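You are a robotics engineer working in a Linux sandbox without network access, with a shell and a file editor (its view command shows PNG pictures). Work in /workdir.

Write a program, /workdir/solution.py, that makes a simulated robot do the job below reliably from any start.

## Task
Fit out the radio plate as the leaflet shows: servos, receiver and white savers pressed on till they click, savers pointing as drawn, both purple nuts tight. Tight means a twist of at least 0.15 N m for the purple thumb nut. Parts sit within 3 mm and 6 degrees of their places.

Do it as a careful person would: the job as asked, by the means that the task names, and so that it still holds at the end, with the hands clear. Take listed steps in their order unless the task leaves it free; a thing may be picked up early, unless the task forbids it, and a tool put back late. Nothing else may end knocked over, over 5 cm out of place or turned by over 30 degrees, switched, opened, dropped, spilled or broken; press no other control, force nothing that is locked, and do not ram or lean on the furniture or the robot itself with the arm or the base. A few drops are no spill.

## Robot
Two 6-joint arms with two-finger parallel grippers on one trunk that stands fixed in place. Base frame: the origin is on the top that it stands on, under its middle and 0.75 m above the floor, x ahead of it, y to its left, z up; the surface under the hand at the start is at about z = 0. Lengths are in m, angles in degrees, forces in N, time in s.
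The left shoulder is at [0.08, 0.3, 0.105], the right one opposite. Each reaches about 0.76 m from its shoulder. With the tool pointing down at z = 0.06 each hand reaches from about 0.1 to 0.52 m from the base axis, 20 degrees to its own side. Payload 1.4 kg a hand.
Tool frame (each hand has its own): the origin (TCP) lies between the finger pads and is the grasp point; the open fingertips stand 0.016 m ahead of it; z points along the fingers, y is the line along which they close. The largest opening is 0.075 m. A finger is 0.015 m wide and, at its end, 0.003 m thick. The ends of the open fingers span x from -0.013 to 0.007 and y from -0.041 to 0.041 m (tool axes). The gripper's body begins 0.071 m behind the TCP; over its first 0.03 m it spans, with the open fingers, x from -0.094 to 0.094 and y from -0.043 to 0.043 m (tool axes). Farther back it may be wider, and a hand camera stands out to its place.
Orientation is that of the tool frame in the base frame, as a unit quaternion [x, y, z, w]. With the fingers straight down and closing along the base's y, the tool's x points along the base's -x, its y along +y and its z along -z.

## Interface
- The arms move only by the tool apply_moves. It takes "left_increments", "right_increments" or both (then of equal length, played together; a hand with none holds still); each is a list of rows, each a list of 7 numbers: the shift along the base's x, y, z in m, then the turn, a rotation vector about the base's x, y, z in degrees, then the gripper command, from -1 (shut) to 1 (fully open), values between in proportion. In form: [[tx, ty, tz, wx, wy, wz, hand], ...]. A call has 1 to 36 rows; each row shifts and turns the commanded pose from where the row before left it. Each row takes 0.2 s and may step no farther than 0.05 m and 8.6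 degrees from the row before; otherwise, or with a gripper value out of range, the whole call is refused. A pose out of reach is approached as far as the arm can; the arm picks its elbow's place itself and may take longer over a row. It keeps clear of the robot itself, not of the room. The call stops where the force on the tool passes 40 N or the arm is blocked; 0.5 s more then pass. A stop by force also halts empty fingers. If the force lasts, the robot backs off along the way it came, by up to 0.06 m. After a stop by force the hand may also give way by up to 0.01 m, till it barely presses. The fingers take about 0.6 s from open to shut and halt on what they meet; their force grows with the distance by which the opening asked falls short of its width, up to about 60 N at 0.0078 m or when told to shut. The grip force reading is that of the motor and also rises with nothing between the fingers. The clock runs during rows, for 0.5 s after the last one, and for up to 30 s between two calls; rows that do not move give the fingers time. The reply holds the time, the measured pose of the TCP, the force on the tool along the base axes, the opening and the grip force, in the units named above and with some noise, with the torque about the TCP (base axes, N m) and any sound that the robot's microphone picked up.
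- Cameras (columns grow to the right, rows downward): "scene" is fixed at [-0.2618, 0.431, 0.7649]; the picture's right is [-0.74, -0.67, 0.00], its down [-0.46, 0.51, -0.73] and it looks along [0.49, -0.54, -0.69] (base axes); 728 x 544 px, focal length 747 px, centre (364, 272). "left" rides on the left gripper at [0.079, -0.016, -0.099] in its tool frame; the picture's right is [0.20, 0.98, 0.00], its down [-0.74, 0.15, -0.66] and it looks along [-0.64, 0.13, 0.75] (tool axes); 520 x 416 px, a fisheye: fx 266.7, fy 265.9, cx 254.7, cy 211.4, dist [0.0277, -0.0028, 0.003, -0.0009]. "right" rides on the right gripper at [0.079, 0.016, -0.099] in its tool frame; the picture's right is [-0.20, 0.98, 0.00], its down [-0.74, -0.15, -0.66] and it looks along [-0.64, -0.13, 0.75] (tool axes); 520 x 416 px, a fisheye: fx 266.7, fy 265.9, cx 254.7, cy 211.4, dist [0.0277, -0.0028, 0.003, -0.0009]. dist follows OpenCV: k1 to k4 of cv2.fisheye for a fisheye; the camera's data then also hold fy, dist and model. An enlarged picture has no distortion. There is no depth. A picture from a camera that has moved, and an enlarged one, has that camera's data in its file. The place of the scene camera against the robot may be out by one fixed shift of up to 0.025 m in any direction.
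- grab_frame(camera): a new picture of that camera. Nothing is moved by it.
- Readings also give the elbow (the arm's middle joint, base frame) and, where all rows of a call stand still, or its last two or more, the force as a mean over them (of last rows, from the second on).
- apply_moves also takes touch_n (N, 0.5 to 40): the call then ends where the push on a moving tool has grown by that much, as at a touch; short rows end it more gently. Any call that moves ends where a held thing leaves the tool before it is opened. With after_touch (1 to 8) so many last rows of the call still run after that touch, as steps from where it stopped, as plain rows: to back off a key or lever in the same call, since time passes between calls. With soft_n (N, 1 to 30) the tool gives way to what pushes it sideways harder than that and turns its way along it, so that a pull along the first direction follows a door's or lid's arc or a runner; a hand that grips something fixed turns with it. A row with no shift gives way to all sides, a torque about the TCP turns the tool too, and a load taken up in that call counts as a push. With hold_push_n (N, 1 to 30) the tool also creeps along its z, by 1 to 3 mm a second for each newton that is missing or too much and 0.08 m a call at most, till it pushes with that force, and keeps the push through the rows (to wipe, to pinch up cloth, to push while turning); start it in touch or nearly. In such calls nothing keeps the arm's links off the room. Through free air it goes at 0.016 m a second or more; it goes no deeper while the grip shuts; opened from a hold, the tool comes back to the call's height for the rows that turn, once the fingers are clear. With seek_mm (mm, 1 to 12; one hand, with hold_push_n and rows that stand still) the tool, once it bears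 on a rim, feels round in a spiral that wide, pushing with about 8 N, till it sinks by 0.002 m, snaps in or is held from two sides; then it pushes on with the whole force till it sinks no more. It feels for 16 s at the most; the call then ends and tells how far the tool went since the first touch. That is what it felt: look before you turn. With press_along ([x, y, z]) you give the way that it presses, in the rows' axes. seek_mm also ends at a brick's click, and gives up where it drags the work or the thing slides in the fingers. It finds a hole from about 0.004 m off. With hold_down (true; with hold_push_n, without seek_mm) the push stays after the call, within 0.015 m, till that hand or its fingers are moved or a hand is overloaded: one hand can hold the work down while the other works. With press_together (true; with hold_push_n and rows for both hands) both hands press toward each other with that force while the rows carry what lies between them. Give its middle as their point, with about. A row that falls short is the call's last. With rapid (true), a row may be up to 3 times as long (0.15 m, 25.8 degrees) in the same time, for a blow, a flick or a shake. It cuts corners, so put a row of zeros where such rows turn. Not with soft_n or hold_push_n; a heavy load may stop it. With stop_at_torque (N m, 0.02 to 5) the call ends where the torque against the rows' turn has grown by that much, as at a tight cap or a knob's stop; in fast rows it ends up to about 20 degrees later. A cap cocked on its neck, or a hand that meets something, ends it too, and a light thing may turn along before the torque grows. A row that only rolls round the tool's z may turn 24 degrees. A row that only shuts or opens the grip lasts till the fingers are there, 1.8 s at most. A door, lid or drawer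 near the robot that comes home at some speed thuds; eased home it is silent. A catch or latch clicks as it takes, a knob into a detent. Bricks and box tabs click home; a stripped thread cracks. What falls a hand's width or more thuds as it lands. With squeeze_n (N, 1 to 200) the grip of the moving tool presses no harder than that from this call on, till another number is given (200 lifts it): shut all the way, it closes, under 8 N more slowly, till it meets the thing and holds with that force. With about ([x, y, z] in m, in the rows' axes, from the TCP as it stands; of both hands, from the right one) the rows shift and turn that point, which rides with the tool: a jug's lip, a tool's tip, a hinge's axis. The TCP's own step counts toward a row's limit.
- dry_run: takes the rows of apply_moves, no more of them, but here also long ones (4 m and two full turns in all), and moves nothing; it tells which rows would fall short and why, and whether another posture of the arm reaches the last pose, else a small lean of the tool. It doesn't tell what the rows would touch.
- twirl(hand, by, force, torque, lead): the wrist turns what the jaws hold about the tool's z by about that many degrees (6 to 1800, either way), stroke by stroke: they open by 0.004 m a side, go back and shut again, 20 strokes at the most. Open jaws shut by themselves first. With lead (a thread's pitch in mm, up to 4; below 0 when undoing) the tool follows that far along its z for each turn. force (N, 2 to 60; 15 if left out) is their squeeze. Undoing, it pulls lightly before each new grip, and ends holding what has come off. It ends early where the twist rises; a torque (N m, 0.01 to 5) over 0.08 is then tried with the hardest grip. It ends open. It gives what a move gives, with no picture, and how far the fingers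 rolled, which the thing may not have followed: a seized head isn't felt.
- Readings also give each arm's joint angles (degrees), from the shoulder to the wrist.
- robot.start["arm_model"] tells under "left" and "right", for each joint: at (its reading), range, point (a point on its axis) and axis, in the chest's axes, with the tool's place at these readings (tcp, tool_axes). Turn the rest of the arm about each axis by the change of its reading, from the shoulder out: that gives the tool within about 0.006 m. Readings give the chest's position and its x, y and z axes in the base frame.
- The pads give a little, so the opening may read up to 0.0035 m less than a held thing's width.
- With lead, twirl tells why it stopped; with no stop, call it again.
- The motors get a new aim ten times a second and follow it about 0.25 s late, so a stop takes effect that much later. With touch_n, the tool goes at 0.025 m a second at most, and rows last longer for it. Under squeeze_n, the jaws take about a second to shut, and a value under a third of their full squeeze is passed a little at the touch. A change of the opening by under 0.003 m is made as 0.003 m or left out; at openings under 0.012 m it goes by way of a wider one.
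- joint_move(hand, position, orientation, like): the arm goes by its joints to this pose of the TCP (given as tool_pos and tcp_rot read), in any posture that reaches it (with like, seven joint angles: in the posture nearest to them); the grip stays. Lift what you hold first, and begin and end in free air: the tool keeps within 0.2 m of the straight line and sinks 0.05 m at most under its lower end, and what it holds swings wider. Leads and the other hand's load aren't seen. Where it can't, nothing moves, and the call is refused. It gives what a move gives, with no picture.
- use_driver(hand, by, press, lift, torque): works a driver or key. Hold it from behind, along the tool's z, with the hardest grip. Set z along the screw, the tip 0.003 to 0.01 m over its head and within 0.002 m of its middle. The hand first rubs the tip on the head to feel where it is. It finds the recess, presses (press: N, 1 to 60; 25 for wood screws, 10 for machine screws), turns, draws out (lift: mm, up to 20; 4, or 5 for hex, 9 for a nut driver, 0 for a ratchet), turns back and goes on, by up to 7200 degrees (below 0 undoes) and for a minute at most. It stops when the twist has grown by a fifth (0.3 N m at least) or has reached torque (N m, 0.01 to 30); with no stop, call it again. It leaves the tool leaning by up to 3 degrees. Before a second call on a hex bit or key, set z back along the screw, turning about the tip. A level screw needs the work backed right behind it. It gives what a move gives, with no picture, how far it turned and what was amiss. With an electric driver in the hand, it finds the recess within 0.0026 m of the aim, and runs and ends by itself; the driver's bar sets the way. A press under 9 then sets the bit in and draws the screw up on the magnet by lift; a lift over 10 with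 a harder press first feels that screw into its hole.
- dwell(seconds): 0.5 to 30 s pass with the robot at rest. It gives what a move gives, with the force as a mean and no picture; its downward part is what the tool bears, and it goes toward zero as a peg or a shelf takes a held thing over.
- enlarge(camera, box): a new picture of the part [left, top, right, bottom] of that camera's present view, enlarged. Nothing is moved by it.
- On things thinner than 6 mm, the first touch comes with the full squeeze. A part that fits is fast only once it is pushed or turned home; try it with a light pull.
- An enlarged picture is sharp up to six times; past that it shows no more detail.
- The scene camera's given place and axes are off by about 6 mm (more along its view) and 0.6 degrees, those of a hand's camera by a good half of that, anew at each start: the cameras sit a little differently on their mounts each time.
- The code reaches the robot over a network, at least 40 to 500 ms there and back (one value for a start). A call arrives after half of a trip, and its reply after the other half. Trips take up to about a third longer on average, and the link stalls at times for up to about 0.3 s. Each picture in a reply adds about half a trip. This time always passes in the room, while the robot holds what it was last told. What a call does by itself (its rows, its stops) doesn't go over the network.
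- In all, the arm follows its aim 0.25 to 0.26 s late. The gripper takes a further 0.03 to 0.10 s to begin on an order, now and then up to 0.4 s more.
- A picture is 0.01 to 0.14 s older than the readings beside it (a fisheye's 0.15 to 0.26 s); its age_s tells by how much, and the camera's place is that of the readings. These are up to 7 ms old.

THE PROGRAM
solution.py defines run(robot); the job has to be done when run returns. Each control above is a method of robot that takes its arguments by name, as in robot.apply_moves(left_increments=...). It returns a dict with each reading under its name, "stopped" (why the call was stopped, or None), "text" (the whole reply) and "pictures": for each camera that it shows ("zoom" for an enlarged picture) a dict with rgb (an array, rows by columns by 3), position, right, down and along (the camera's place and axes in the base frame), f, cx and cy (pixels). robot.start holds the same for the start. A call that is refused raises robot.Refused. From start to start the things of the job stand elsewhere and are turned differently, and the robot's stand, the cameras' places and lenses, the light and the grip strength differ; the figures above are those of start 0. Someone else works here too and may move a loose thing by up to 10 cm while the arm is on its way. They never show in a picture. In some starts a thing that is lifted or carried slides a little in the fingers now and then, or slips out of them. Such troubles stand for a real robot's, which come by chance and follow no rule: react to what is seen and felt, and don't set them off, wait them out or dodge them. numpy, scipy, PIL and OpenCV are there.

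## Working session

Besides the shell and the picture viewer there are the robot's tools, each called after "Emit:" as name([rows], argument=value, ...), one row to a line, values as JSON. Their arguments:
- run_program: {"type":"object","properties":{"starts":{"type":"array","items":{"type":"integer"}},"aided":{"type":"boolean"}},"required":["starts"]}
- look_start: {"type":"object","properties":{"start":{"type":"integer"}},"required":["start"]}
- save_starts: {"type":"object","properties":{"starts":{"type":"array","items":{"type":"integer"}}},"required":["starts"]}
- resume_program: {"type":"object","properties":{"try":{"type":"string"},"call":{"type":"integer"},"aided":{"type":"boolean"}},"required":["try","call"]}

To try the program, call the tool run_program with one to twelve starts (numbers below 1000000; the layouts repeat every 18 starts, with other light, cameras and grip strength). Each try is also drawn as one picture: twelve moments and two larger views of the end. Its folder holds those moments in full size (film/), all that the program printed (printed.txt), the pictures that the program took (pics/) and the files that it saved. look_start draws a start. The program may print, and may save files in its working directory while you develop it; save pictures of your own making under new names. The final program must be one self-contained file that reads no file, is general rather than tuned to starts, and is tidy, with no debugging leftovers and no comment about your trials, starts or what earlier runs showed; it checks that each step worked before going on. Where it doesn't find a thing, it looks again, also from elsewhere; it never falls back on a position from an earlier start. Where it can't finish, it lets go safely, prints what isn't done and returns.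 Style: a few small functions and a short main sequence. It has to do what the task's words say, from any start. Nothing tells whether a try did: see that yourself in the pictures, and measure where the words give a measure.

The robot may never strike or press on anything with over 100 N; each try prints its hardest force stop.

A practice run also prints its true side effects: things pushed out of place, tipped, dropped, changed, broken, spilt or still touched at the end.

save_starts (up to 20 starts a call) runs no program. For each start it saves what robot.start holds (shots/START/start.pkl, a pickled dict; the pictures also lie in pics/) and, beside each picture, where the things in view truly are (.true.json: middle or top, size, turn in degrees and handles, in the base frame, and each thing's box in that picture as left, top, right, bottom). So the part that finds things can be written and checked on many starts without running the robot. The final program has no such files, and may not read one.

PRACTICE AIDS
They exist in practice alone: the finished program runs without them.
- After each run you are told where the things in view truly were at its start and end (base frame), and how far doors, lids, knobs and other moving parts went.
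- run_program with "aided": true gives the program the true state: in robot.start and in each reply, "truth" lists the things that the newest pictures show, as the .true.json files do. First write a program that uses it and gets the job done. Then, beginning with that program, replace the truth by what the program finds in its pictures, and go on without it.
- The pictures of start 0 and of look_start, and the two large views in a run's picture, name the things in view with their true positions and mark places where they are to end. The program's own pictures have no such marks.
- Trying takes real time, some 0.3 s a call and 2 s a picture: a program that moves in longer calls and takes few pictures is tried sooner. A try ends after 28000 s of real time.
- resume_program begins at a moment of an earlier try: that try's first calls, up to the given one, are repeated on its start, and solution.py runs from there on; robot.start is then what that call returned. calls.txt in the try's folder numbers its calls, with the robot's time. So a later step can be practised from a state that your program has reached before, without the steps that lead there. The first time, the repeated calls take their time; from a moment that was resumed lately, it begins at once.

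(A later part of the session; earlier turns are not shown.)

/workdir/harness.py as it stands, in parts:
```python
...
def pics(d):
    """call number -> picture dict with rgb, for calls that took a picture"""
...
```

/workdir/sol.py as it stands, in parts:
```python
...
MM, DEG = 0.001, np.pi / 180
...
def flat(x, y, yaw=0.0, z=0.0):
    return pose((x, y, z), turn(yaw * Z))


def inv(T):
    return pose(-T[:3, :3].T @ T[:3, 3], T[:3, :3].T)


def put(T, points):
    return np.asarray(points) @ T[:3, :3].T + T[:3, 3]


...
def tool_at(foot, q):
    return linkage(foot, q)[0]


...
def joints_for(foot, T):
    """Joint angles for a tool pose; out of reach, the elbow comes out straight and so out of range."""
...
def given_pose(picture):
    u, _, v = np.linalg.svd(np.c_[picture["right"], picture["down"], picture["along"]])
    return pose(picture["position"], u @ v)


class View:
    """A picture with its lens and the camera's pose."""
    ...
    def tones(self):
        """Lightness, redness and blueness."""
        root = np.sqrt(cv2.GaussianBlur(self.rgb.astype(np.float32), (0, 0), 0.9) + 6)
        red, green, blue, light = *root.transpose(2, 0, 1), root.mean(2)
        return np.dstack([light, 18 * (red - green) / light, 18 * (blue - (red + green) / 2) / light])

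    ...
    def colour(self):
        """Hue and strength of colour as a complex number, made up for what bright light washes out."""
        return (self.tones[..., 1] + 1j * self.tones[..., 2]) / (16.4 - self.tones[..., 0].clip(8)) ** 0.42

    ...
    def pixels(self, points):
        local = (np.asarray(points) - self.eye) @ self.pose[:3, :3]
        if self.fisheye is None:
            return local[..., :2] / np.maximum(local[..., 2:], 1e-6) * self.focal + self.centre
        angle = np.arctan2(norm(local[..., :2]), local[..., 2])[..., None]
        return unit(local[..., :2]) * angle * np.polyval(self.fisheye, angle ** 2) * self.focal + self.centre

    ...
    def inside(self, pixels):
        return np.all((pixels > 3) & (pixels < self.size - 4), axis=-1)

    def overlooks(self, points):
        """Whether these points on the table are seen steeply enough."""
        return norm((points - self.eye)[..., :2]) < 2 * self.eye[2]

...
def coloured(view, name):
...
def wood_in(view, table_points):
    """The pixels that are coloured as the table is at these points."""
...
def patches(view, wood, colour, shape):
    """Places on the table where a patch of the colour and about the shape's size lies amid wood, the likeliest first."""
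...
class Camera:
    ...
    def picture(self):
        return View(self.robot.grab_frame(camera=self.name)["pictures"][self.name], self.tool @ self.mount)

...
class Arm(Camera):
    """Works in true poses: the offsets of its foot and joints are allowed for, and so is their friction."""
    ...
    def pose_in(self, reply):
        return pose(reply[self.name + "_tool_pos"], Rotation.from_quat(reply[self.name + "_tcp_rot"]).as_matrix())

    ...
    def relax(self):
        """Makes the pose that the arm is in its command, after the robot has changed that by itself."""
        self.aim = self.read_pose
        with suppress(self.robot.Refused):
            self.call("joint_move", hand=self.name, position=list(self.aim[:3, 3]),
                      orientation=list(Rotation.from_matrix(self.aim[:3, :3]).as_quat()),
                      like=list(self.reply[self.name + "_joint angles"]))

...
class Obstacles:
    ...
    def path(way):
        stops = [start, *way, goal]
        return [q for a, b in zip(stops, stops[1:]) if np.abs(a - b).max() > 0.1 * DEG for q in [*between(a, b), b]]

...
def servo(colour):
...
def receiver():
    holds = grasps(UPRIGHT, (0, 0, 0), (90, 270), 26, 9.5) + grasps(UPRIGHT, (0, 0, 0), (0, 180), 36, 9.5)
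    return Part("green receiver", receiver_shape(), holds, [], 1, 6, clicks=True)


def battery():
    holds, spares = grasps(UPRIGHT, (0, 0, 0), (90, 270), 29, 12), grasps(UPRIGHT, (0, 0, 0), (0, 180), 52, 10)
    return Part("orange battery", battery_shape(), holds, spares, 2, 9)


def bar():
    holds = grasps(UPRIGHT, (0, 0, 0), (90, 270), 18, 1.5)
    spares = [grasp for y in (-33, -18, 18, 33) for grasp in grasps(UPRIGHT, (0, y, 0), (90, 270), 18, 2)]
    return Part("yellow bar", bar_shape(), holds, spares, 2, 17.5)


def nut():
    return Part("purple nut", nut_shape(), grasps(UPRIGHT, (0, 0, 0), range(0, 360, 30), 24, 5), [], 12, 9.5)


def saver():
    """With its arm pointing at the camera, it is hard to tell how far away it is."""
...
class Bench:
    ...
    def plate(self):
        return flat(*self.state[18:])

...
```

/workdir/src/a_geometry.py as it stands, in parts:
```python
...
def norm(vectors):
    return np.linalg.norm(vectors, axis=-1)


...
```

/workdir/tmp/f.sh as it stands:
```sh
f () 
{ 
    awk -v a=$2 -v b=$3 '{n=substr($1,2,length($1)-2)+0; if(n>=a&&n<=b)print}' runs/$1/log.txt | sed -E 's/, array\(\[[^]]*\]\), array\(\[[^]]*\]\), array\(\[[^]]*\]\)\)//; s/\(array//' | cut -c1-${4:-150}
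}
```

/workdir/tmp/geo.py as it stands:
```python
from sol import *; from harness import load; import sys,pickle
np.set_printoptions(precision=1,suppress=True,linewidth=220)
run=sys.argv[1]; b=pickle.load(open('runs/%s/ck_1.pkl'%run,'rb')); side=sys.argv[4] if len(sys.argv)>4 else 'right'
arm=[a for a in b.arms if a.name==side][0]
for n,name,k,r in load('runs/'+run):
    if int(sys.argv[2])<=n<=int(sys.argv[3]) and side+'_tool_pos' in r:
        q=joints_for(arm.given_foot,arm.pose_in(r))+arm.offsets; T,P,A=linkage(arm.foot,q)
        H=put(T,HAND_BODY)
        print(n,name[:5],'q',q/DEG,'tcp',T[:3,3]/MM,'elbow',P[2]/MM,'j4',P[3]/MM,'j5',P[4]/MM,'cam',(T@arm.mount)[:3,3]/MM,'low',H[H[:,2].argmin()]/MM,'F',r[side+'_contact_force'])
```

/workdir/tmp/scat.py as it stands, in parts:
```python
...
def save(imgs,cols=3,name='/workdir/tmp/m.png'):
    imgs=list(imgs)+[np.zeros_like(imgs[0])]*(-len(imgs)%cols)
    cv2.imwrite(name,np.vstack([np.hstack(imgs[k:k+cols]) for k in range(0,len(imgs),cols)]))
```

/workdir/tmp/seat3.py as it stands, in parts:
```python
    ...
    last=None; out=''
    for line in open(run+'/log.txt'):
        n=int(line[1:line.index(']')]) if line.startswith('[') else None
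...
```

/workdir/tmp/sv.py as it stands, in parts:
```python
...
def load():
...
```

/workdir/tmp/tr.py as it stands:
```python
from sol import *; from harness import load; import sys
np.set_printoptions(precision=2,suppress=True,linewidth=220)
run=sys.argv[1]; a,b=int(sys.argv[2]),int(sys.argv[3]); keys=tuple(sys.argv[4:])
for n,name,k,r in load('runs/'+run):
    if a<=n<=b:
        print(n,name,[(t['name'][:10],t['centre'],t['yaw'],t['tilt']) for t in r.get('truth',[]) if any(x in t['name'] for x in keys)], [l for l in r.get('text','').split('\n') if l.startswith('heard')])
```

View /workdir/tmp/m.png

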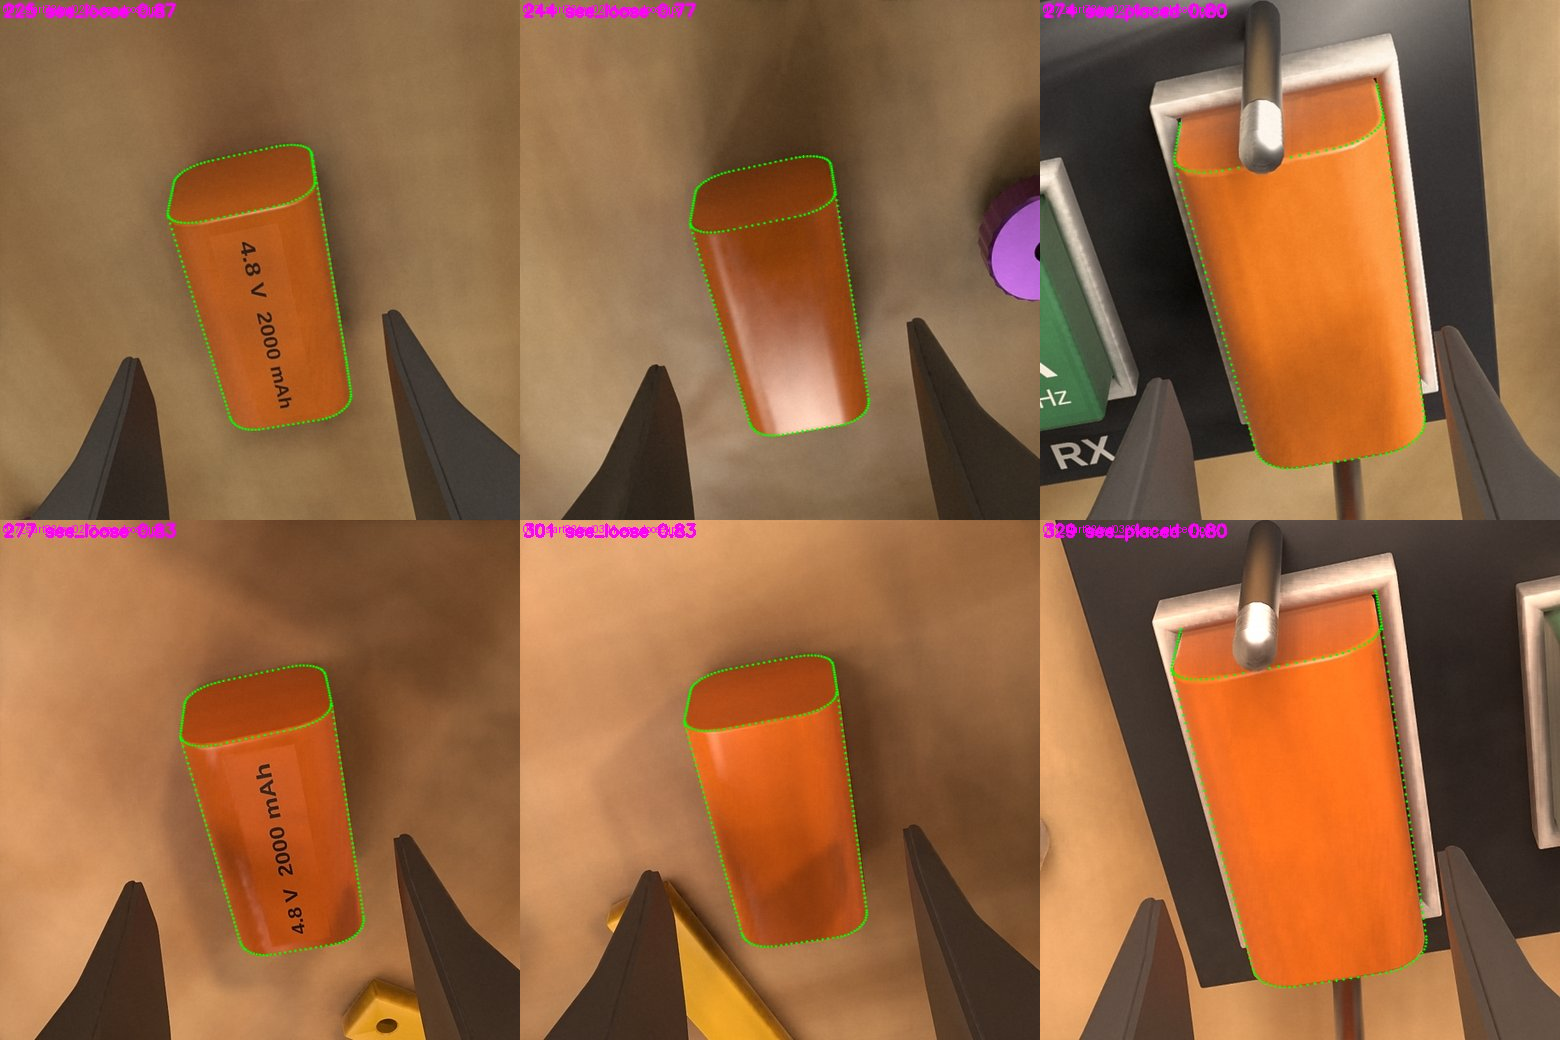

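```bash
cd /workdir; . tmp/f.sh; f 037_start87 432 470 190; ./py tmp/geo.py 037_start87 430 448 left | cut -c1-150; ./py tmp/geo.py 037_start87 430 436 right | cut -c1-150;  f 037_start86 505 548 190; ./py tmp/geo.py 037_start86 505 538 left | cut -c1-150; ./py tmp/geo.py 037_start86 505 538 right | cut -c1-150
```

```text
[432] CHECKPOINT 4
[432] STEP 5 t 797.3
[433] PLAN orange battery left -24 [5. 0.] [160.   0.   0.]
[436]   >> apply_moves left hand out of reach, approached as far as the arm can: row 1 (row 1: the arm would meet the robot's body; short by 0.027 m and 1.0 degrees)
[437] SETBACK a move was cut short
[444] PLAN orange battery left -24 [5. 0.] [160.   0.   0.]
[446]   >> apply_moves left hand out of reach, approached as far as the arm can: row 1 (row 1: the arm would meet the robot's body; short by 0.023 m and 1.0 degrees)
[447] SETBACK a move was cut short
[454] PLAN orange battery left -24 [5. 0.] [160.   0.   0.]
[456]   >> apply_moves left hand out of reach, approached as far as the arm can: row 1 (row 1: the arm would meet the other arm; short by 0.024 m and 1.0 degrees)
[457] SETBACK a move was cut short
[464] PLAN orange battery left -24 [5. 0.] [160.   0.   0.]
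[466]   >> apply_moves left hand out of reach, approached as far as the arm can: row 1 (row 1: the arm would meet the other arm; short by 0.025 m and 1.0 degrees)
[467] SETBACK a move was cut short
430 apply q [  0.2 -13.2  95.2  75.9  90.2  -0.6] tcp [319.8 295.3 214.7] elbow [ 35.8 295.5 360.2] j4 [270.  296.1 453.9] j5 [297.9 296.2 385.3] cam 
431 apply q [  0.2 -13.2  95.2  75.9  90.2  -0.6] tcp [319.8 295.3 214.7] elbow [ 35.8 295.5 360.2] j4 [270.  296.1 453.9] j5 [297.9 296.2 385.3] cam 
432 apply q [  0.2 -13.2  95.2  75.9  90.2  -0.6] tcp [319.8 295.3 214.7] elbow [ 35.8 295.5 360.2] j4 [270.  296.1 453.9] j5 [297.9 296.2 385.3] cam 
434 apply q [  0.2 -13.2  95.2  75.9  90.2  -0.6] tcp [319.8 295.3 214.7] elbow [ 35.8 295.5 360.2] j4 [270.  296.1 453.9] j5 [297.9 296.2 385.3] cam 
435 apply q [-81.4  40.9  58.1  56.1 103.3  31.6] tcp [ 137.5 -212.7   89.3] elbow [105.3 105.  302.8] j4 [ 143.1 -143.5  323.8] j5 [ 147.7 -174.3  25
436 apply q [-81.3  41.   58.4  54.  103.4  31.7] tcp [ 138.7 -220.1   89.5] elbow [105.4 104.7 302.5] j4 [ 143.4 -144.   321.8] j5 [ 148.4 -176.7  25
437 joint q [-81.4  41.1  58.2  54.3 103.3  31.6] tcp [ 138.4 -219.8   89.6] elbow [105.3 104.3 302.2] j4 [ 143.1 -144.3  322.2] j5 [ 148.  -176.9  25
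438 apply q [-81.4  41.1  58.2  54.3 103.3  31.6] tcp [ 138.3 -219.8   89.6] elbow [105.3 104.4 302.2] j4 [ 143.  -144.2  322.2] j5 [ 147.9 -176.9  25
439 apply q [-81.4  41.1  58.1  54.3 103.3  31.6] tcp [ 137.9 -219.9   89.7] elbow [105.1 104.2 302.1] j4 [ 142.6 -144.4  322.2] j5 [ 147.5 -177.1  25
440 joint q [-81.4  41.1  58.1  54.3 103.3  31.6] tcp [ 137.9 -219.9   89.7] elbow [105.1 104.2 302.1] j4 [ 142.6 -144.4  322.2] j5 [ 147.5 -177.1  25
441 apply q [-81.5  41.7  49.5  61.9 103.4  31.7] tcp [ 137.4 -218.8  123.8] elbow [105.3 102.3 300.4] j4 [ 141.9 -141.1  355.6] j5 [ 146.9 -174.3  28
442 apply q [  0.3 -12.4  94.8  75.3  89.8   0.3] tcp [324.8 297.6 213.9] elbow [ 39.7 295.4 361. ] j4 [274.6 296.6 452.9] j5 [302.6 296.8 384.4] cam 
443 apply q [  0.3 -12.4  94.8  75.2  89.8   0.3] tcp [325.1 297.6 213.8] elbow [ 39.5 295.4 361. ] j4 [274.4 296.6 452.8] j5 [302.6 296.8 384.4] cam 
445 apply q [-81.2  40.4  58.5  56.  103.6  31.6] tcp [ 138.3 -211.7   91.2] elbow [105.6 106.7 304.2] j4 [ 144.2 -141.6  325.4] j5 [ 149.  -172.7  25
446 apply q [-81.2  40.7  59.4  53.7 103.7  31.7] tcp [ 139.1 -217.5   86.5] elbow [105.8 105.7 303.3] j4 [ 144.5 -143.1  319.4] j5 [ 149.5 -175.3  25
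447 joint q [-81.1  40.7  59.3  53.6 103.6  31.6] tcp [ 139.9 -218.    87.4] elbow [106.  105.9 303.4] j4 [ 144.9 -142.8  320. ] j5 [ 150.  -175.3  25
448 apply q [-81.1  40.6  59.4  53.6 103.6  31.6] tcp [ 139.9 -217.9   87.4] elbow [105.9 106.  303.5] j4 [ 144.9 -142.7  320. ] j5 [ 150.  -175.2  25
430 apply q [26.1 20.7 91.4 68.6 90.8 26.8] tcp [ 332.8 -146.2   68.4] elbow [ 154.6 -253.2  345. ] j4 [ 378.6 -143.3  308.5] j5 [ 377.8 -143.7  234.5
431 apply q [26.1 21.3 91.8 68.2 90.9 26.8] tcp [ 332.9 -146.8   63.8] elbow [ 156.7 -252.2  344.1] j4 [ 380.2 -142.6  303.5] j5 [ 378.8 -143.3  229.5
432 apply q [26.3 20.6 85.1 75.8 91.  26.8] tcp [ 331.3 -146.7   96.9] elbow [ 154.1 -253.1  345.2] j4 [ 380.1 -141.5  336.3] j5 [ 378.2 -142.4  262.3
434 apply q [ -0.6 -13.1  94.4  74.6  90.    0.2] tcp [ 304.1 -305.7  214.7] elbow [  12.7 -302.8  355.2] j4 [ 245.7 -305.1  451.9] j5 [ 276.1 -305.4 
435 apply q [ -0.6 -13.3  94.6  74.5  90.    0.2] tcp [ 303.5 -305.8  214.2] elbow [  12.  -302.8  355.1] j4 [ 245.1 -305.2  451.4] j5 [ 275.5 -305.5 
436 apply q [ -0.6 -13.3  94.7  74.5  90.    0.2] tcp [ 303.5 -305.8  214.1] elbow [  11.9 -302.8  355. ] j4 [ 245.  -305.2  451.3] j5 [ 275.4 -305.5 
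[505]   >> apply_moves heard: snap
[505] press 12 [ 0.3 -0.2 -1.2 -0.3 -0.2  0. ] [-0.4, 1.2, 9.3]
[507] CHECKPOINT 10
[507] STEP 11 t 836.7
[508] PLAN white saver left 24 [0. 0.] [200.  60.   0.]
[510]   >> apply_moves left hand out of reach, approached as far as the arm can: row 19 (row 19: the arm would meet the robot's body; short by 0.012 m and 2.0 degrees)
[511] SETBACK a move was cut short
[517] PLAN white saver left 24 [5. 0.] [160. -20.   0.]
[520] loose white saver 0.07 0.47 [ -13.2   47.3   -0.3   -0.    -0.  -106.1]
[520] see_loose score 0.47/60 FAILED 1.0s
[520] SETBACK it does not lie as it did
[525]   >> apply_moves left hand out of reach, approached as far as the arm can: row 10 (row 10: the arm would meet the robot's body; short by 0.005 m and 2.0 degrees)
[526] SETBACK a move was cut short
[530]   >> apply_moves left hand out of reach, approached as far as the arm can: row 6 (row 6: the arm would meet the robot's body; short by 0.005 m and 1.0 degrees)
[534] PLAN white saver right 0 [0. 0.] None
[536]   >> apply_moves right hand out of reach, approached as far as the arm can: row 1 (row 1: the arm would meet the robot's body; short by 0.006 m and 1.0 degrees)
[537] SETBACK a move was cut short
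[544] PLAN white saver right 0 [0. 0.] None
[547] loose white saver 0.03 0.19 [   5.2    8.7    0.5   -0.    -0.  -104.1]
[547] see_loose score 0.19/41 FAILED 0.9s
[547] SETBACK it does not lie as it did
505 apply q [  0.8 -13.5  92.6  76.5  92.3  -2.2] tcp [306.6 295.3 230.1] elbow [ 18.2 299.4 361.7] j4 [247.4 302.8 466.9] j5 [277.9 303.2 399.5] cam 
506 apply q [  0.8 -13.5  92.6  76.5  92.3  -2.2] tcp [306.6 295.3 230.1] elbow [ 18.2 299.4 361.7] j4 [247.4 302.8 466.9] j5 [277.9 303.2 399.5] cam 
507 apply q [  0.8 -13.5  92.6  76.5  92.3  -2.2] tcp [306.6 295.3 230.1] elbow [ 18.2 299.4 361.7] j4 [247.4 302.8 466.9] j5 [277.9 303.2 399.5] cam 
509 apply q [  0.8 -13.5  92.6  76.5  92.3  -2.2] tcp [306.6 295.3 230.1] elbow [ 18.2 299.4 361.7] j4 [247.4 302.8 466.9] j5 [277.9 303.2 399.5] cam 
510 apply q [-71.  -16.8 130.6  61.1 114.6 -90.2] tcp [ 25.4  65.3 107.7] elbow [ 41.6 353.4 357.7] j4 [122.6 118.6 313.7] j5 [124.8 112.4 240. ] cam 
511 joint q [-70.9 -16.9 130.8  60.8 114.6 -90.7] tcp [ 25.8  64.4 107.5] elbow [ 41.5 353.6 357.6] j4 [122.6 118.9 313.4] j5 [124.9 112.4 239.7] cam 
512 apply q [-70.9 -16.9 130.8  60.8 114.6 -90.7] tcp [ 25.8  64.4 107.5] elbow [ 41.5 353.6 357.6] j4 [122.6 118.9 313.4] j5 [124.9 112.4 239.7] cam 
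513 apply q [-70.9 -16.9 130.8  60.8 114.6 -90.7] tcp [ 25.9  64.4 107.4] elbow [ 41.5 353.5 357.6] j4 [122.7 118.9 313.3] j5 [125.  112.4 239.6] cam 
514 joint q [-71.  -16.8 130.7  60.9 114.5 -90.9] tcp [ 26.   64.4 107.5] elbow [ 41.6 353.4 357.7] j4 [122.6 118.6 313.7] j5 [124.8 112.2 240. ] cam 
515 apply q [-70.6 -18.6 124.3  68.6 114.6 -90.6] tcp [ 26.5  66.6 140.8] elbow [ 38.6 360.5 355.2] j4 [122.5 122.8 346.6] j5 [125.  115.8 273. ] cam 
516 apply q [  0.6 -11.7  93.1  76.   92.6  -2.7] tcp [311.7 293.  221.1] elbow [ 26.4 299.6 363.5] j4 [259.7 302.1 459.5] j5 [288.2 302.4 391.2] cam 
518 apply q [-132.6  -12.1  106.1   78.5   70.2   53.9] tcp [-19.9  80.4 185.8] elbow [ 83.9 326.  363.1] j4 [-84.3 142.9 405.8] j5 [-90.7 135.9 332.4
519 apply q [-133.     4.9  124.6   58.6   70.2   53.7] tcp [-19.9  82.9  46. ] elbow [ 31.1 269.  368. ] j4 [-124.   102.7  258.7] j5 [-116.9  110.3 
521 apply q [-132.9    4.9  124.5   58.7   70.3   53.7] tcp [-19.8  82.9  45.9] elbow [ 30.9 268.7 368. ] j4 [-123.9  102.3  258.6] j5 [-116.8  110.  
522 apply q [-133.     5.   124.5   58.7   70.2   53.7] tcp [-19.9  83.1  45.9] elbow [ 30.7 268.6 368. ] j4 [-124.4  102.6  258.4] j5 [-117.1  110.3 
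523 joint q [-133.1    4.9  124.6   58.7   70.3   53.7] tcp [-20.   83.4  46. ] elbow [ 31.1 269.  368. ] j4 [-124.1  103.   258.7] j5 [-117.   110.6 
524 apply q [-133.1    2.1  119.6   66.4   70.6   53.7] tcp [-20.5  83.8  78.1] elbow [ 39.9 278.5 368.8] j4 [-124.   103.1  291.3] j5 [-116.9  110.7 
525 apply q [-118.8  -14.6  100.3   81.6   72.5   48.1] tcp [ 28.4  74.  214.7] elbow [ 82.5 340.9 360.5] j4 [-33.  130.7 438.6] j5 [-40.8 116.5 366.4
526 joint q [-118.8  -14.6  100.3   81.7   72.7   48.1] tcp [ 28.1  74.3 214.6] elbow [ 82.4 340.9 360.5] j4 [-33.  130.7 438.7] j5 [-40.8 116.5 366.5
527 apply q [-118.8  -14.6  100.3   81.7   72.7   48.1] tcp [ 28.1  74.3 214.6] elbow [ 82.4 340.9 360.5] j4 [-33.  130.7 438.7] j5 [-40.8 116.5 366.5
528 apply q [-118.8  -14.6  100.3   81.7   72.7   48. ] tcp [ 27.9  74.3 214.6] elbow [ 82.4 340.8 360.5] j4 [-33.2 130.7 438.7] j5 [-41.  116.5 366.5
529 joint q [-118.8  -14.6  100.3   81.7   72.7   48. ] tcp [ 27.9  74.3 214.6] elbow [ 82.4 340.8 360.5] j4 [-33.2 130.7 438.7] j5 [-41.  116.5 366.5
530 apply q [-118.8  -12.4   92.4   86.4   72.8   48.3] tcp [ 25.5  70.1 240.7] elbow [ 77.6 332.1 362.9] j4 [-33.7 129.8 464.5] j5 [-42.  114.6 392.5
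531 joint q [-118.9  -12.4   92.4   86.4   72.7   48.1] tcp [ 25.5  70.1 240.9] elbow [ 77.7 332.2 362.8] j4 [-33.7 130.1 464.6] j5 [-42.1 114.8 392.6
532 apply q [  0.5 -11.5  92.9  76.1  92.5  -2.6] tcp [312.1 292.8 221.1] elbow [ 27.3 299.7 363.7] j4 [260.6 301.6 459.7] j5 [288.9 301.9 391.3] cam 
533 apply q [  0.5 -11.5  92.9  76.1  92.5  -2.6] tcp [312.1 292.8 221.1] elbow [ 27.3 299.7 363.7] j4 [260.6 301.6 459.7] j5 [288.9 301.9 391.3] cam 
535 apply q [  0.7 -11.4  92.7  76.1  92.7  -2.5] tcp [312.8 293.3 221.9] elbow [ 27.8 299.6 363.8] j4 [260.8 302.4 460.3] j5 [289.3 302.7 392. ] cam 
536 apply q [  0.7 -11.4  92.6  76.1  92.7  -2.5] tcp [312.9 293.3 222. ] elbow [ 27.9 299.6 363.8] j4 [260.9 302.4 460.4] j5 [289.4 302.7 392.1] cam 
537 joint q [  0.7 -11.4  92.6  76.1  92.7  -2.5] tcp [312.9 293.3 222. ] elbow [ 27.9 299.6 363.8] j4 [260.9 302.4 460.4] j5 [289.4 302.7 392.1] cam 
538 apply q [  0.6 -11.5  92.7  76.   92.5  -2.7] tcp [313.  293.3 222.1] elbow [ 27.6 299.7 363.7] j4 [260.5 302.1 460.5] j5 [289.2 302.4 392.2] cam 
505 apply q [ 42.5  12.4 100.2  65.8  89.9 -29.2] tcp [ 295.  -111.4   76.9] elbow [ 120.3 -242.7  357.1] j4 [304.1 -74.4 318.2] j5 [305.6 -73.  244.2
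506 apply q [ 42.5  12.4 100.2  65.3  90.8 -29.2] tcp [ 297.9 -111.9   77. ] elbow [ 120.2 -242.7  357.1] j4 [303.9 -74.3 318.3] j5 [305.8 -72.5 244.3
507 apply q [ 42.5  11.7  93.1  73.3  90.6 -29.2] tcp [ 297.2 -112.2  112.1] elbow [ 117.9 -244.9  357.8] j4 [303.8 -74.5 353.3] j5 [305.7 -72.9 279.4
509 apply q [  0.1 -12.9  94.1  76.2  90.5   0.1] tcp [ 309.2 -295.5  214.9] elbow [  24.5 -294.6  356.6] j4 [ 257.4 -294.3  453.6] j5 [ 285.8 -294.2 
510 apply q [  0.  -12.9  94.1  76.3  90.4   0. ] tcp [ 308.9 -295.7  214.6] elbow [  24.6 -294.6  356.6] j4 [ 257.5 -294.5  453.4] j5 [ 285.9 -294.4 
511 joint q [  0.  -12.9  94.1  76.3  90.4   0. ] tcp [ 308.8 -295.7  214.6] elbow [  24.5 -294.6  356.6] j4 [ 257.4 -294.5  453.4] j5 [ 285.8 -294.4 
512 apply q [  0.  -12.9  94.2  76.4  90.4  -0. ] tcp [ 308.5 -295.8  214.2] elbow [  24.7 -294.6  356.6] j4 [ 257.7 -294.5  453.2] j5 [ 285.9 -294.5 
513 apply q [  0.  -12.9  94.2  76.3  90.4  -0. ] tcp [ 308.4 -295.8  214.1] elbow [  24.6 -294.6  356.6] j4 [ 257.6 -294.5  453.1] j5 [ 285.8 -294.5 
514 joint q [  0.  -12.9  94.2  76.3  90.4  -0. ] tcp [ 308.4 -295.8  214.1] elbow [  24.6 -294.6  356.6] j4 [ 257.6 -294.5  453.1] j5 [ 285.8 -294.5 
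515 apply q [ -0.  -13.1  94.4  76.2  90.4   0.1] tcp [ 308.3 -295.9  214. ] elbow [  24.  -294.6  356.4] j4 [ 257.  -294.6  452.9] j5 [ 285.4 -294.6 
516 apply q [ -0.1 -13.1  94.4  76.3  90.3  -0. ] tcp [ 308.  -296.   213.7] elbow [  24.  -294.5  356.4] j4 [ 257.2 -295.   452.7] j5 [ 285.4 -295.1 
518 apply q [ -0.2 -13.1  94.6  76.3  90.3  -0. ] tcp [ 307.3 -296.1  213.1] elbow [  23.6 -294.5  356.3] j4 [ 257.  -295.1  452.2] j5 [ 285.  -295.2 
519 apply q [ -0.2 -13.2  94.6  76.3  90.3  -0. ] tcp [ 307.2 -296.1  213. ] elbow [  23.5 -294.5  356.3] j4 [ 256.9 -295.1  452.1] j5 [ 284.9 -295.2 
521 apply q [ -0.2 -13.1  94.5  76.4  90.3   0.1] tcp [ 307.1 -296.1  213. ] elbow [  23.9 -294.5  356.4] j4 [ 257.2 -295.1  452.2] j5 [ 285.1 -295.2 
522 apply q [ -0.2 -13.1  94.5  76.4  90.3   0.1] tcp [ 307.1 -296.1  213. ] elbow [  23.9 -294.5  356.4] j4 [ 257.2 -295.1  452.2] j5 [ 285.1 -295.2 
523 joint q [ -0.2 -13.1  94.5  76.4  90.3   0.1] tcp [ 307.  -296.1  213. ] elbow [  23.8 -294.5  356.4] j4 [ 257.1 -295.1  452.2] j5 [ 285.  -295.2 
524 apply q [ -0.2 -13.1  94.6  76.4  90.3   0.1] tcp [ 307.  -296.1  212.9] elbow [  23.8 -294.5  356.4] j4 [ 257.1 -295.1  452.1] j5 [ 285.1 -295.2 
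525 apply q [ -0.2 -13.1  94.6  76.4  90.3   0.1] tcp [ 306.9 -296.1  212.9] elbow [  23.7 -294.5  356.4] j4 [ 257.  -295.1  452.1] j5 [ 284.9 -295.2 
526 joint q [ -0.2 -13.1  94.6  76.4  90.3   0.1] tcp [ 306.9 -296.1  212.9] elbow [  23.7 -294.5  356.4] j4 [ 257.  -295.1  452.1] j5 [ 284.9 -295.2 
527 apply q [ -0.1 -13.2  94.6  76.4  90.3   0.1] tcp [ 306.8 -295.9  212.9] elbow [  23.6 -294.5  356.3] j4 [ 256.9 -295.   452.1] j5 [ 284.9 -295.  
528 apply q [ -0.1 -13.2  94.6  76.4  90.3   0.1] tcp [ 306.8 -295.9  212.9] elbow [  23.6 -294.5  356.3] j4 [ 256.9 -295.   452.1] j5 [ 284.9 -295.  
529 joint q [ -0.1 -13.2  94.6  76.4  90.3   0.1] tcp [ 306.8 -295.9  212.9] elbow [  23.6 -294.5  356.3] j4 [ 256.9 -295.   452.1] j5 [ 284.9 -295.  
530 apply q [ -0.1 -13.2  94.6  76.4  90.3   0.1] tcp [ 306.8 -295.9  212.9] elbow [  23.6 -294.5  356.3] j4 [ 256.9 -295.   452.1] j5 [ 284.9 -295.  
531 joint q [ -0.1 -13.2  94.6  76.4  90.3   0.1] tcp [ 306.8 -295.9  212.9] elbow [  23.6 -294.5  356.3] j4 [ 256.9 -295.   452.1] j5 [ 284.9 -295.  
532 apply q [ -0.1 -13.2  94.7  76.3  90.3   0.1] tcp [ 306.7 -295.8  212.6] elbow [  23.4 -294.5  356.3] j4 [ 256.8 -294.9  451.8] j5 [ 284.8 -294.9 
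533 apply q [ -0.1 -13.2  94.7  76.3  90.3   0.1] tcp [ 306.7 -295.8  212.6] elbow [  23.4 -294.5  356.3] j4 [ 256.8 -294.9  451.8] j5 [ 284.8 -294.9 
535 apply q [101.9  26.3  82.1  67.7  89.9 -97.8] tcp [ 21.4 116.4  75.8] elbow [  35.4 -160.4  335.8] j4 [-16.4  85.6 315.2] j5 [-17.5  90.6 241.4] c
536 apply q [105.   27.4  82.   67.5  89.9 -99.8] tcp [ -1.7 115.4  69.2] elbow [  27.  -157.9  333.6] j4 [-38.1  84.5 308.8] j5 [-39.1  88.4 234.9] c
537 joint q [105.   27.4  82.   67.5  90.  -99.9] tcp [ -1.4 115.4  69.4] elbow [  27.  -158.   333.7] j4 [-38.1  84.4 308.9] j5 [-39.1  88.2 235. ] c
538 apply q [105.   27.4  82.1  67.5  90.  -99.9] tcp [ -1.2 115.4  69.2] elbow [  27.1 -158.1  333.7] j4 [-37.9  84.4 308.7] j5 [-38.9  88.2 234.8] c
```

```bash
cd /workdir; cat tmp/p7.py; cat tmp/plansim.py; ls runs | grep -E "start(15|33|51|69|87)$"; . tmp/f.sh; f 037_start86 1 640 | grep -E "white" | cut -c1-120 | head -60; ./py tmp/tr.py 037_start86 0 0 white
```

```text
import sys; sys.path.insert(0,'tmp')
from plansim import *
def why(arm,T,g,o):
    q=joints_for(arm.foot,T); P=put(T,hand_points(g.opening)); d=o.solid[cells(P)]-P[:,2]; i=d.argmax()
    _,J,_=linkage(arm.foot,q); ua=unit(J[2]-J[1]); fu=norm(P-J[1]-np.outer(((P-J[1])@ua).clip(0,UPPER_ARM),ua)).min()
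    return '%s q%s solid %.0f at %s (%s) room %.0f/%.0f upper %.0f unseen %.0f risk %.1f'%(arm.name[0],q/DEG,d[i]/MM,hand_points(g.opening)[i]/MM,P[i]/MM,room_from_itself(arm,q)/MM,room_from_itself(arm,joints_for(arm.foot,raised(T,.03)))/MM,fu/MM,(o.unseen[cells(P)]-P[:,2]).max()/MM,o.risk(arm,q,hand_points(g.opening))[1])
if __name__=='__main__':
    d,k=sys.argv[1],int(sys.argv[2])
    b=bench('runs/'+d)
    for p,pl in zip(b.parts[:k],PL): p.place=in_plate(*pl)
    p=b.parts[k]; o=b.obstacles(p); print(d,p.name,p.middle/MM,np.arctan2(*p.pose[1::-1,0])/DEG,'plate',b.state[18:20]/MM,b.state[20]/DEG)
    for arm in b.arms:
      for g in p.grasps:
        T=p.pose@g.pose
        if g.rest is p.rest_of(p.pose) and arm.reaches(T) is not None: print(int(g.width/MM),put(g.pose,FINGERTIP*Z)/MM,g.tilt,why(arm,T,g,o),'%.1f'%stance_cost(arm,T,g,o,.03))
"""Plans the whole job offline on saved benches."""
from sol import *; import sol,pickle,time,glob,sys
from harness import load
sol.say=lambda *a:None; sol.SceneCamera=Camera
np.set_printoptions(precision=0,suppress=True,linewidth=220,floatmode='fixed')
PL=[(-74,0,16),(-30,0,16),(14,0,43.5),(66,0,43.5),(66,0,72.5),(66,35,80.5),(66,-35,80.5),(-74,-10,56),(-30,-10,56)]
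class R: pass
def bench(d):
    old=pickle.load(open(d+'/ck_1.pkl','rb')); r=R(); r.start=pickle.load(open('shots/0/start.pkl','rb'))
    b=Bench(r,[servo("blue"), servo("red"), receiver(), battery(), bar(), nut(), nut(), saver(), saver()])
    b.bare=old.bare; b.state[-3:]=old.state[-3:]
    for p,q in zip(b.parts,old.parts):
        p.pose=q.pose
        if p.pose is not None: p.pose[2,3]-=put(p.pose,p.shape.hull)[:,2].min()
    b.arms[0].calibrated=True
    return b
def sim(b,verbose=False):
    out=[]
    for part,pl in zip(b.parts,PL):
        place=in_plate(*pl); s=''
        if part.pose is None or norm(part.middle[:2])>.76: out.append('?'); continue
        for k in range(6):
            o=b.obstacles(part)
            try: arm,g,lean,stop=plan(b.arms,part,b.plate@place,o)
            except Setback: s+='NOWAY@%s'%(part.middle[:2]/MM); break
            c1=stance_cost(arm,askew(arm,part.pose@g.pose,*lean),g,o,.03)
            c2=stance_cost(arm,stop@g.pose,g,o,.03) if stop is not None else min(stance_cost(arm,T@g.pose,g,o,part.entry+.015) for T in part.twins(b.plate@place))
            s+='%s%d/%d%s(%.0f,%.0f)'%(arm.name[0],g.width/MM,g.tilt,'+%d,%d'%tuple(lean) if lean.any() else '',c1,c2)
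            if stop is None: break
            s+='>'; part.pose=stop
        if 'nut' in part.name: s+=' st%d'%(3*max(len(stroke_for(b,a,part,place,inv(g.pose))) for a in b.arms for g in part.grasps[:3]))
        part.place=place; out.append(s)
    return out
if __name__=='__main__':
    for d in sorted(sum((glob.glob('runs/%s*'%r) for r in sys.argv[1:]),[])):
        if glob.glob(d+'/ck_1.pkl'): print(int(d.split('start')[1])%18,' | '.join(sim(bench(d))),flush=True)
033_start51
037_start87
[32] identify white saver [335.7  57.7  10. ] 0.73/228
[32] identify score 0.73/228 white saver 1.5s
[33] identify white saver [501.3 -67.7  10. ] 0.73/231
[33] identify score 0.73/231 white saver 1.6s
[80] FOUND white saver [ 0.1  1.2 -0.4] yaw 0
[80] FOUND white saver [ 0.1  1.1 -0.4] yaw 0
[189] identify white saver [328.9  70.7  10. ] 0.34/206
[190] identify white saver [164.4  64.4  10. ] 0.00/0
[190] identify score 0.34/206 white saver 4.1s
[193] identify white saver [328.2 129.   10. ] 0.16/231
[194] identify white saver [ 7.7 89.5 10. ] 0.65/25
[195] identify white saver [299.3 150.3  10. ] 0.18/134
[195] identify score 0.65/25 white saver 4.9s
[475] PLAN white saver right 0 [0. 0.] None
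[478] loose white saver 0.81 0.81 [-0. -0.  0. -0. -0.  0.]
[487] OFF white sa [ 1.4 -3.6 42.6  0.8  0.5 -0.2] F [1.2, 3.8, 1.5] de 0.0
[494] OFF white sa [ 0.9 -0.3  8.7  1.   0.3 -1.1] F [-0.3, -0.9, 1.3] de 0.0
[500] OFF white sa [ 0.3  0.6  8.7  0.4 -0.2 -0.4] F [0.8, -0.1, 1.5] de 0.0
[503] OFF white sa [ 0.1 -0.1  2.6  0.7 -0.2 -0.4] F [0.7, -0.9, 6.5] de 0.0
[508] PLAN white saver left 24 [0. 0.] [200.  60.   0.]
[517] PLAN white saver left 24 [5. 0.] [160. -20.   0.]
[520] loose white saver 0.07 0.47 [ -13.2   47.3   -0.3   -0.    -0.  -106.1]
[534] PLAN white saver right 0 [0. 0.] None
[544] PLAN white saver right 0 [0. 0.] None
[547] loose white saver 0.03 0.19 [   5.2    8.7    0.5   -0.    -0.  -104.1]
[555] identify white saver [ 508.7 -684.9   10. ] 0.18/188
[556] identify white saver [ 18.1 -27.2  10. ] 0.22/139
[557] identify white saver [  67.4 -427.9   10. ] 0.23/183
[558] identify white saver [ 139.4 -445.8   10. ] 0.21/195
[558] identify score 0.23/183 white saver 3.4s
[561] identify white saver [496.1 -70.2  10. ] 0.81/190
[561] identify score 0.81/190 white saver 1.0s
[563] identify white saver [ 350.  -554.5   10. ] 0.19/230
[564] identify white saver [  27.9 -321.6   10. ] 0.18/234
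[565] identify white saver [  64.6 -396.    10. ] 0.15/234
[566] identify white saver [ 17.2 -27.1  10. ] 0.21/137
[566] identify score 0.21/137 white saver 3.4s
[569] identify white saver [565.   -9.4  10. ] 0.27/230
[569] identify score 0.27/230 white saver 1.1s
[571] identify white saver [ 471.4 -576.6   10. ] 0.17/183
[572] identify white saver [  48.3 -367.1   10. ] 0.24/201
[573] identify white saver [  28.6 -321.5   10. ] 0.19/232
[574] identify white saver [ 134.2 -430.9   10. ] 0.21/187
[574] identify score 0.24/201 white saver 3.3s
[577] identify white saver [346.7 142.   10. ] 0.21/112
[577] identify score 0.21/112 white saver 1.1s
[579] identify white saver [  27.7 -324.3   10. ] 0.19/232
[580] identify white saver [ 17.6 -27.1  10. ] 0.20/138
[580] identify score 0.20/138 white saver 1.8s
[583] identify white saver [497.8 -72.3  10. ] 0.77/200
[583] identify score 0.77/200 white saver 0.9s
[585] identify white saver [ 259.4 -744.6   10. ] 0.15/233
[586] identify white saver [  27.7 -323.9   10. ] 0.19/232
[587] identify white saver [ 510.4 -262.9   10. ] 0.22/203
[588] identify white saver [ 17.4 -27.3  10. ] 0.21/137
[588] identify score 0.22/203 white saver 3.2s
[592] identify white saver [ 17.  -27.6  10. ] 0.22/138
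[592] identify score 0.22/138 white saver 0.8s
[596] identify white saver [502.3 414.7  10. ] 0.34/196
[597] identify white saver [334.2 278.3  10. ] 0.15/229
0 start [('white serv', [0.505, -0.069, 0.006], 107.0, 0), ('white serv', [0.337, 0.053, 0.006], 18.0, 0)] []
```

```bash
cd /workdir; cat > tmp/barmask.py <<'E'
from sol import *; from harness import *; import sys,pickle
from PIL import Image
np.set_printoptions(precision=1,suppress=True,linewidth=220)
run='runs/037_start80'; P=pics(run); b=pickle.load(open(run+'/ck_1.pkl','rb'))
tiles=[]
for n in (24,76,77):
    p=rgb(P[n]); v=View(p,given_pose(p))
    m=coloured(v,'yellow'); img=v.rgb.copy(); img2=img.copy(); img2[m]=(255,0,255)
    c=v.pixels(np.array([.188,-.531,.004])); print(n,p['camera'],c)
    x,y=c.round().astype(int); r=60 if n!=77 else 250
    x=np.clip(x,r,img.shape[1]-r); y=np.clip(y,r,img.shape[0]-r)
    tiles.append(np.vstack([cv2.resize(i[y-r:y+r,x-r:x+r],(420,420),interpolation=cv2.INTER_NEAREST) for i in (img,img2)]))
    if n!=77:
        x,y=c.round().astype(int)
        print(np.degrees(np.angle(v.colour[y-10:y+11:2,x]))); print(np.abs(v.colour[y-10:y+11:2,x])); print(v.tones[y-10:y+11:2,x,0])
Image.fromarray(np.hstack(tiles)).save('tmp/m.png')
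E
./py tmp/barmask.py
```

```text
24 scene [437.  241.5]
[-61.6 -60.3 -62.2 -62.7 -62.3 -65.5 -70.1 -72.5 -73.  -72.5 -70.7]
[1.8 1.6 1.4 1.2 1.2 1.4 2.2 2.8 2.8 2.7 2.9]
[11.2 11.7 12.3 12.7 12.8 12.9 13.7 14.2 14.3 14.2 10.7]
76 right [177.9 115.2]
[-74.8 -71.8 -67.9 -63.8 -60.6 -59.5 -58.9 -57.3 -57.  -57.5 -57.5]
[1.7 1.7 1.8 1.9 2.1 2.1 2.1 2.1 2.  1.9 1.8]
[15.5 15.5 15.4 15.2 15.  14.8 14.8 14.6 14.5 14.5 14.3]
77 right [249.7 124.5]
```

View /workdir/tmp/m.png

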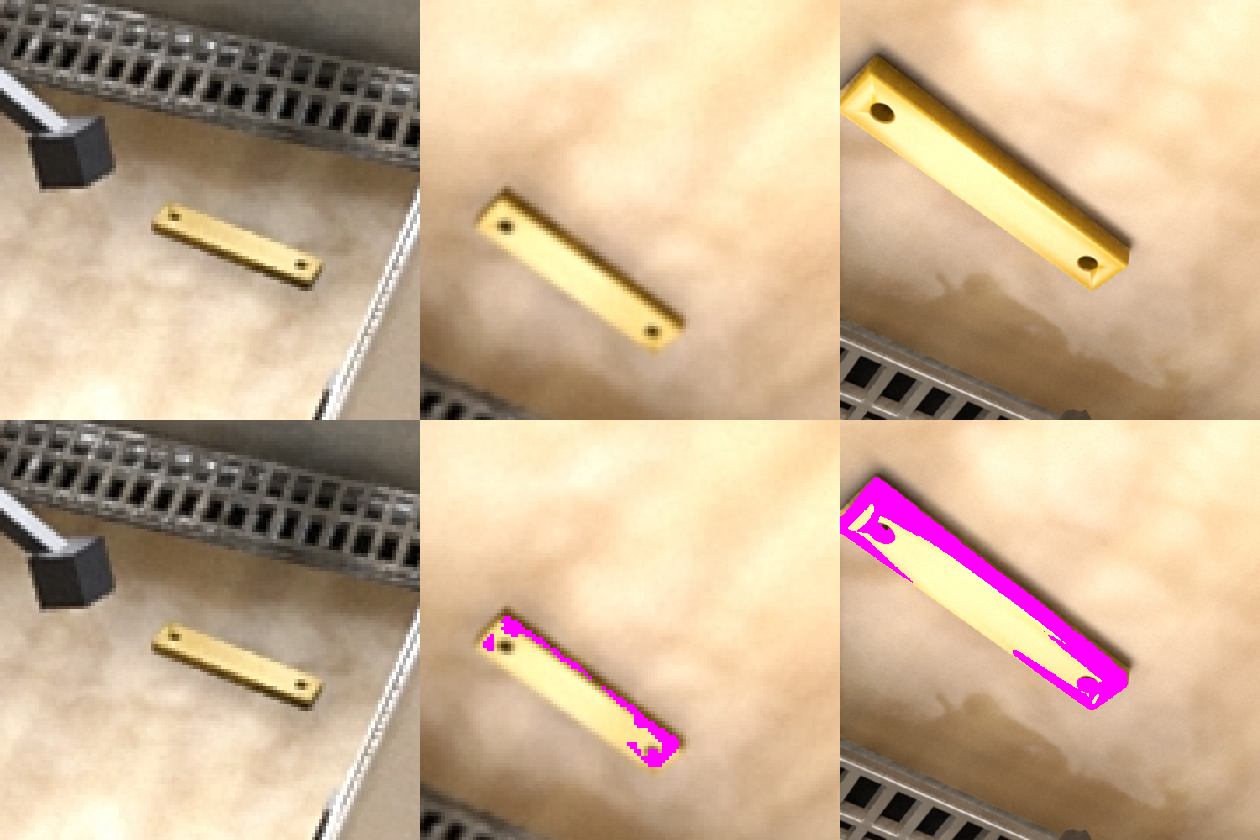

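```bash
cd /workdir; ls shots | wc -l; ls runs | grep -E "^03[2-7]" | wc -l; du -sh runs; df -h /workdir | tail -1; cat > tmp/recall.py <<'E'
"""Recall of the colour spotting on all survey pictures of aided runs."""
from sol import *; import sol; from harness import *; import sys,pickle,glob,os,collections
np.set_printoptions(precision=0,suppress=True,linewidth=220)
PARTS={p.colour:p for p in (servo('blue'),servo('red'),receiver(),battery(),bar(),nut(),saver())}
def cases(pattern):
    for run in sorted(sum((glob.glob('runs/%s*'%p) for p in pattern),[])):
        if not os.path.exists(run+'/ck_1.pkl'): continue
        b=pickle.load(open(run+'/ck_1.pkl','rb')); P=pics(run); L={e[0]:e for e in load(run) if e[1]=='grab_frame'}
        end=min(int(l[1:l.index(']')]) for l in open(run+'/log.txt') if 'CHECKPOINT 1' in l); seen=0
        for n,e in L.items():
            if not 20<n<=end or not e[3].get('truth'): continue
            cam=P[n]['camera']
            if cam=='scene':
                seen+=1
                if seen>1: continue
                T=b.scene.mount if hasattr(b.scene,'mount') else b.scene.pose
            else:
                arm=b.arms[cam=='left']
                if not arm.calibrated: continue
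                prev=[x for x in load(run) if x[0]<n and x[1] in('apply_moves','joint_move')][-1][3]
                T=tool_at(arm.foot,joints_for(arm.given_foot,Arm.pose_in(type('A',(),{'name':cam}),prev))+arm.offsets)@arm.mount
            pl=[t for t in load(run)[0][3]['truth'] if 'plate' in t['name']]
            if not pl: continue
            M=b.plate@inv(flat(*pl[0]['centre'][:2],pl[0]['yaw']*DEG))
            yield dict(run=run[5:],n=n,cam=cam,pic=P[n],T=T,bare=b.bare,truth=[(t['name'].split()[0],put(M,t['centre'])) for t in e[3]['truth'] if t['name'].split()[0] in PARTS and any(w in t['name'] for w in('servo','receiver','battery','thumb'))])
if __name__=='__main__':
    sol.SceneCamera=Camera
    C=list(cases(sys.argv[1:])); 
    for c in C: c['bare']=np.packbits(c['bare'])
    pickle.dump(C,open('tmp/cases.pkl','wb')); print(len(C))
E
time ./py tmp/recall.py 033 034 035 036 037
```

```text
18
47
5.5G	runs
/dev/vda        252G  7.0G   75G   9% /
179
real	0m24.110s
user	0m23.837s
sys	0m0.273s
```

```bash
cd /workdir; cat > tmp/recall2.py <<'E'
import sys; sys.path.insert(0,'tmp')
from recall import *
def evaluate(patches,C=None,verbose=False,colours=None):
    C=C or pickle.load(open('tmp/cases.pkl','rb')); S=collections.defaultdict(lambda:np.zeros(4)); found=collections.defaultdict(int); miss=[]
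    for c in C:
        v=View(rgb(c['pic']),c['T']); bare=np.unpackbits(c['bare'])[:GRID_SIZE.prod()].reshape(GRID_SIZE).astype(bool); wood=wood_in(v,GRID[bare])
        for col,part in PARTS.items():
            if colours and col not in colours: continue
            spots=patches(v,wood,col,part.shape); tr=[p for k,p in c['truth'] if k==col and v.overlooks(p) and v.inside(v.pixels(p)) and p[2]<0.03]
            tol=max(0.014,0.5*part.radius); key=(col,c['cam']=='scene')
            for p in tr:
                ok=any(norm((s-p)[:2])<tol for s in spots[:4]); S[key][:2]+=ok,1; found[c['run'],col,round(p[0],2),round(p[1],2)]+=ok
                if not ok: miss.append((c['run'],c['n'],c['cam'],col,p/MM,v.pixels(p)))
            S[key][2:]+=sum(all(norm((s-p)[:2])>0.04 for p in tr) for s in spots),1
    for k in sorted(S): print(k,'%d/%d false per picture %.1f'%(S[k][0],S[k][1],S[k][2]/S[k][3]))
    print('never',[k for k,v in found.items() if not v]); print('once',collections.Counter(k[1] for k,v in found.items() if v==1))
    return miss
if __name__=='__main__':
    pickle.dump(evaluate(patches),open('tmp/miss.pkl','wb'))
E
time ./py tmp/recall2.py
```

```text
('blue', False) 94/111 false per picture 0.0
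('blue', True) 26/26 false per picture 0.1
('green', False) 104/123 false per picture 0.0
('green', True) 24/26 false per picture 0.0
('orange', False) 83/99 false per picture 1.1
('orange', True) 25/25 false per picture 1.3
('purple', False) 198/230 false per picture 0.1
('purple', True) 50/51 false per picture 0.0
('red', False) 96/112 false per picture 0.1
('red', True) 25/26 false per picture 0.0
('white', False) 181/233 false per picture 1.4
('white', True) 48/52 false per picture 4.0
('yellow', False) 75/83 false per picture 0.5
('yellow', True) 25/26 false per picture 1.0
never [('037_start80', 'yellow', np.float64(0.18), np.float64(-0.55))]
once Counter({'white': 4, 'orange': 3, 'blue': 2, 'red': 1, 'green': 1, 'purple': 1})
real	0m46.886s
user	1m3.513s
sys	0m0.927s
```

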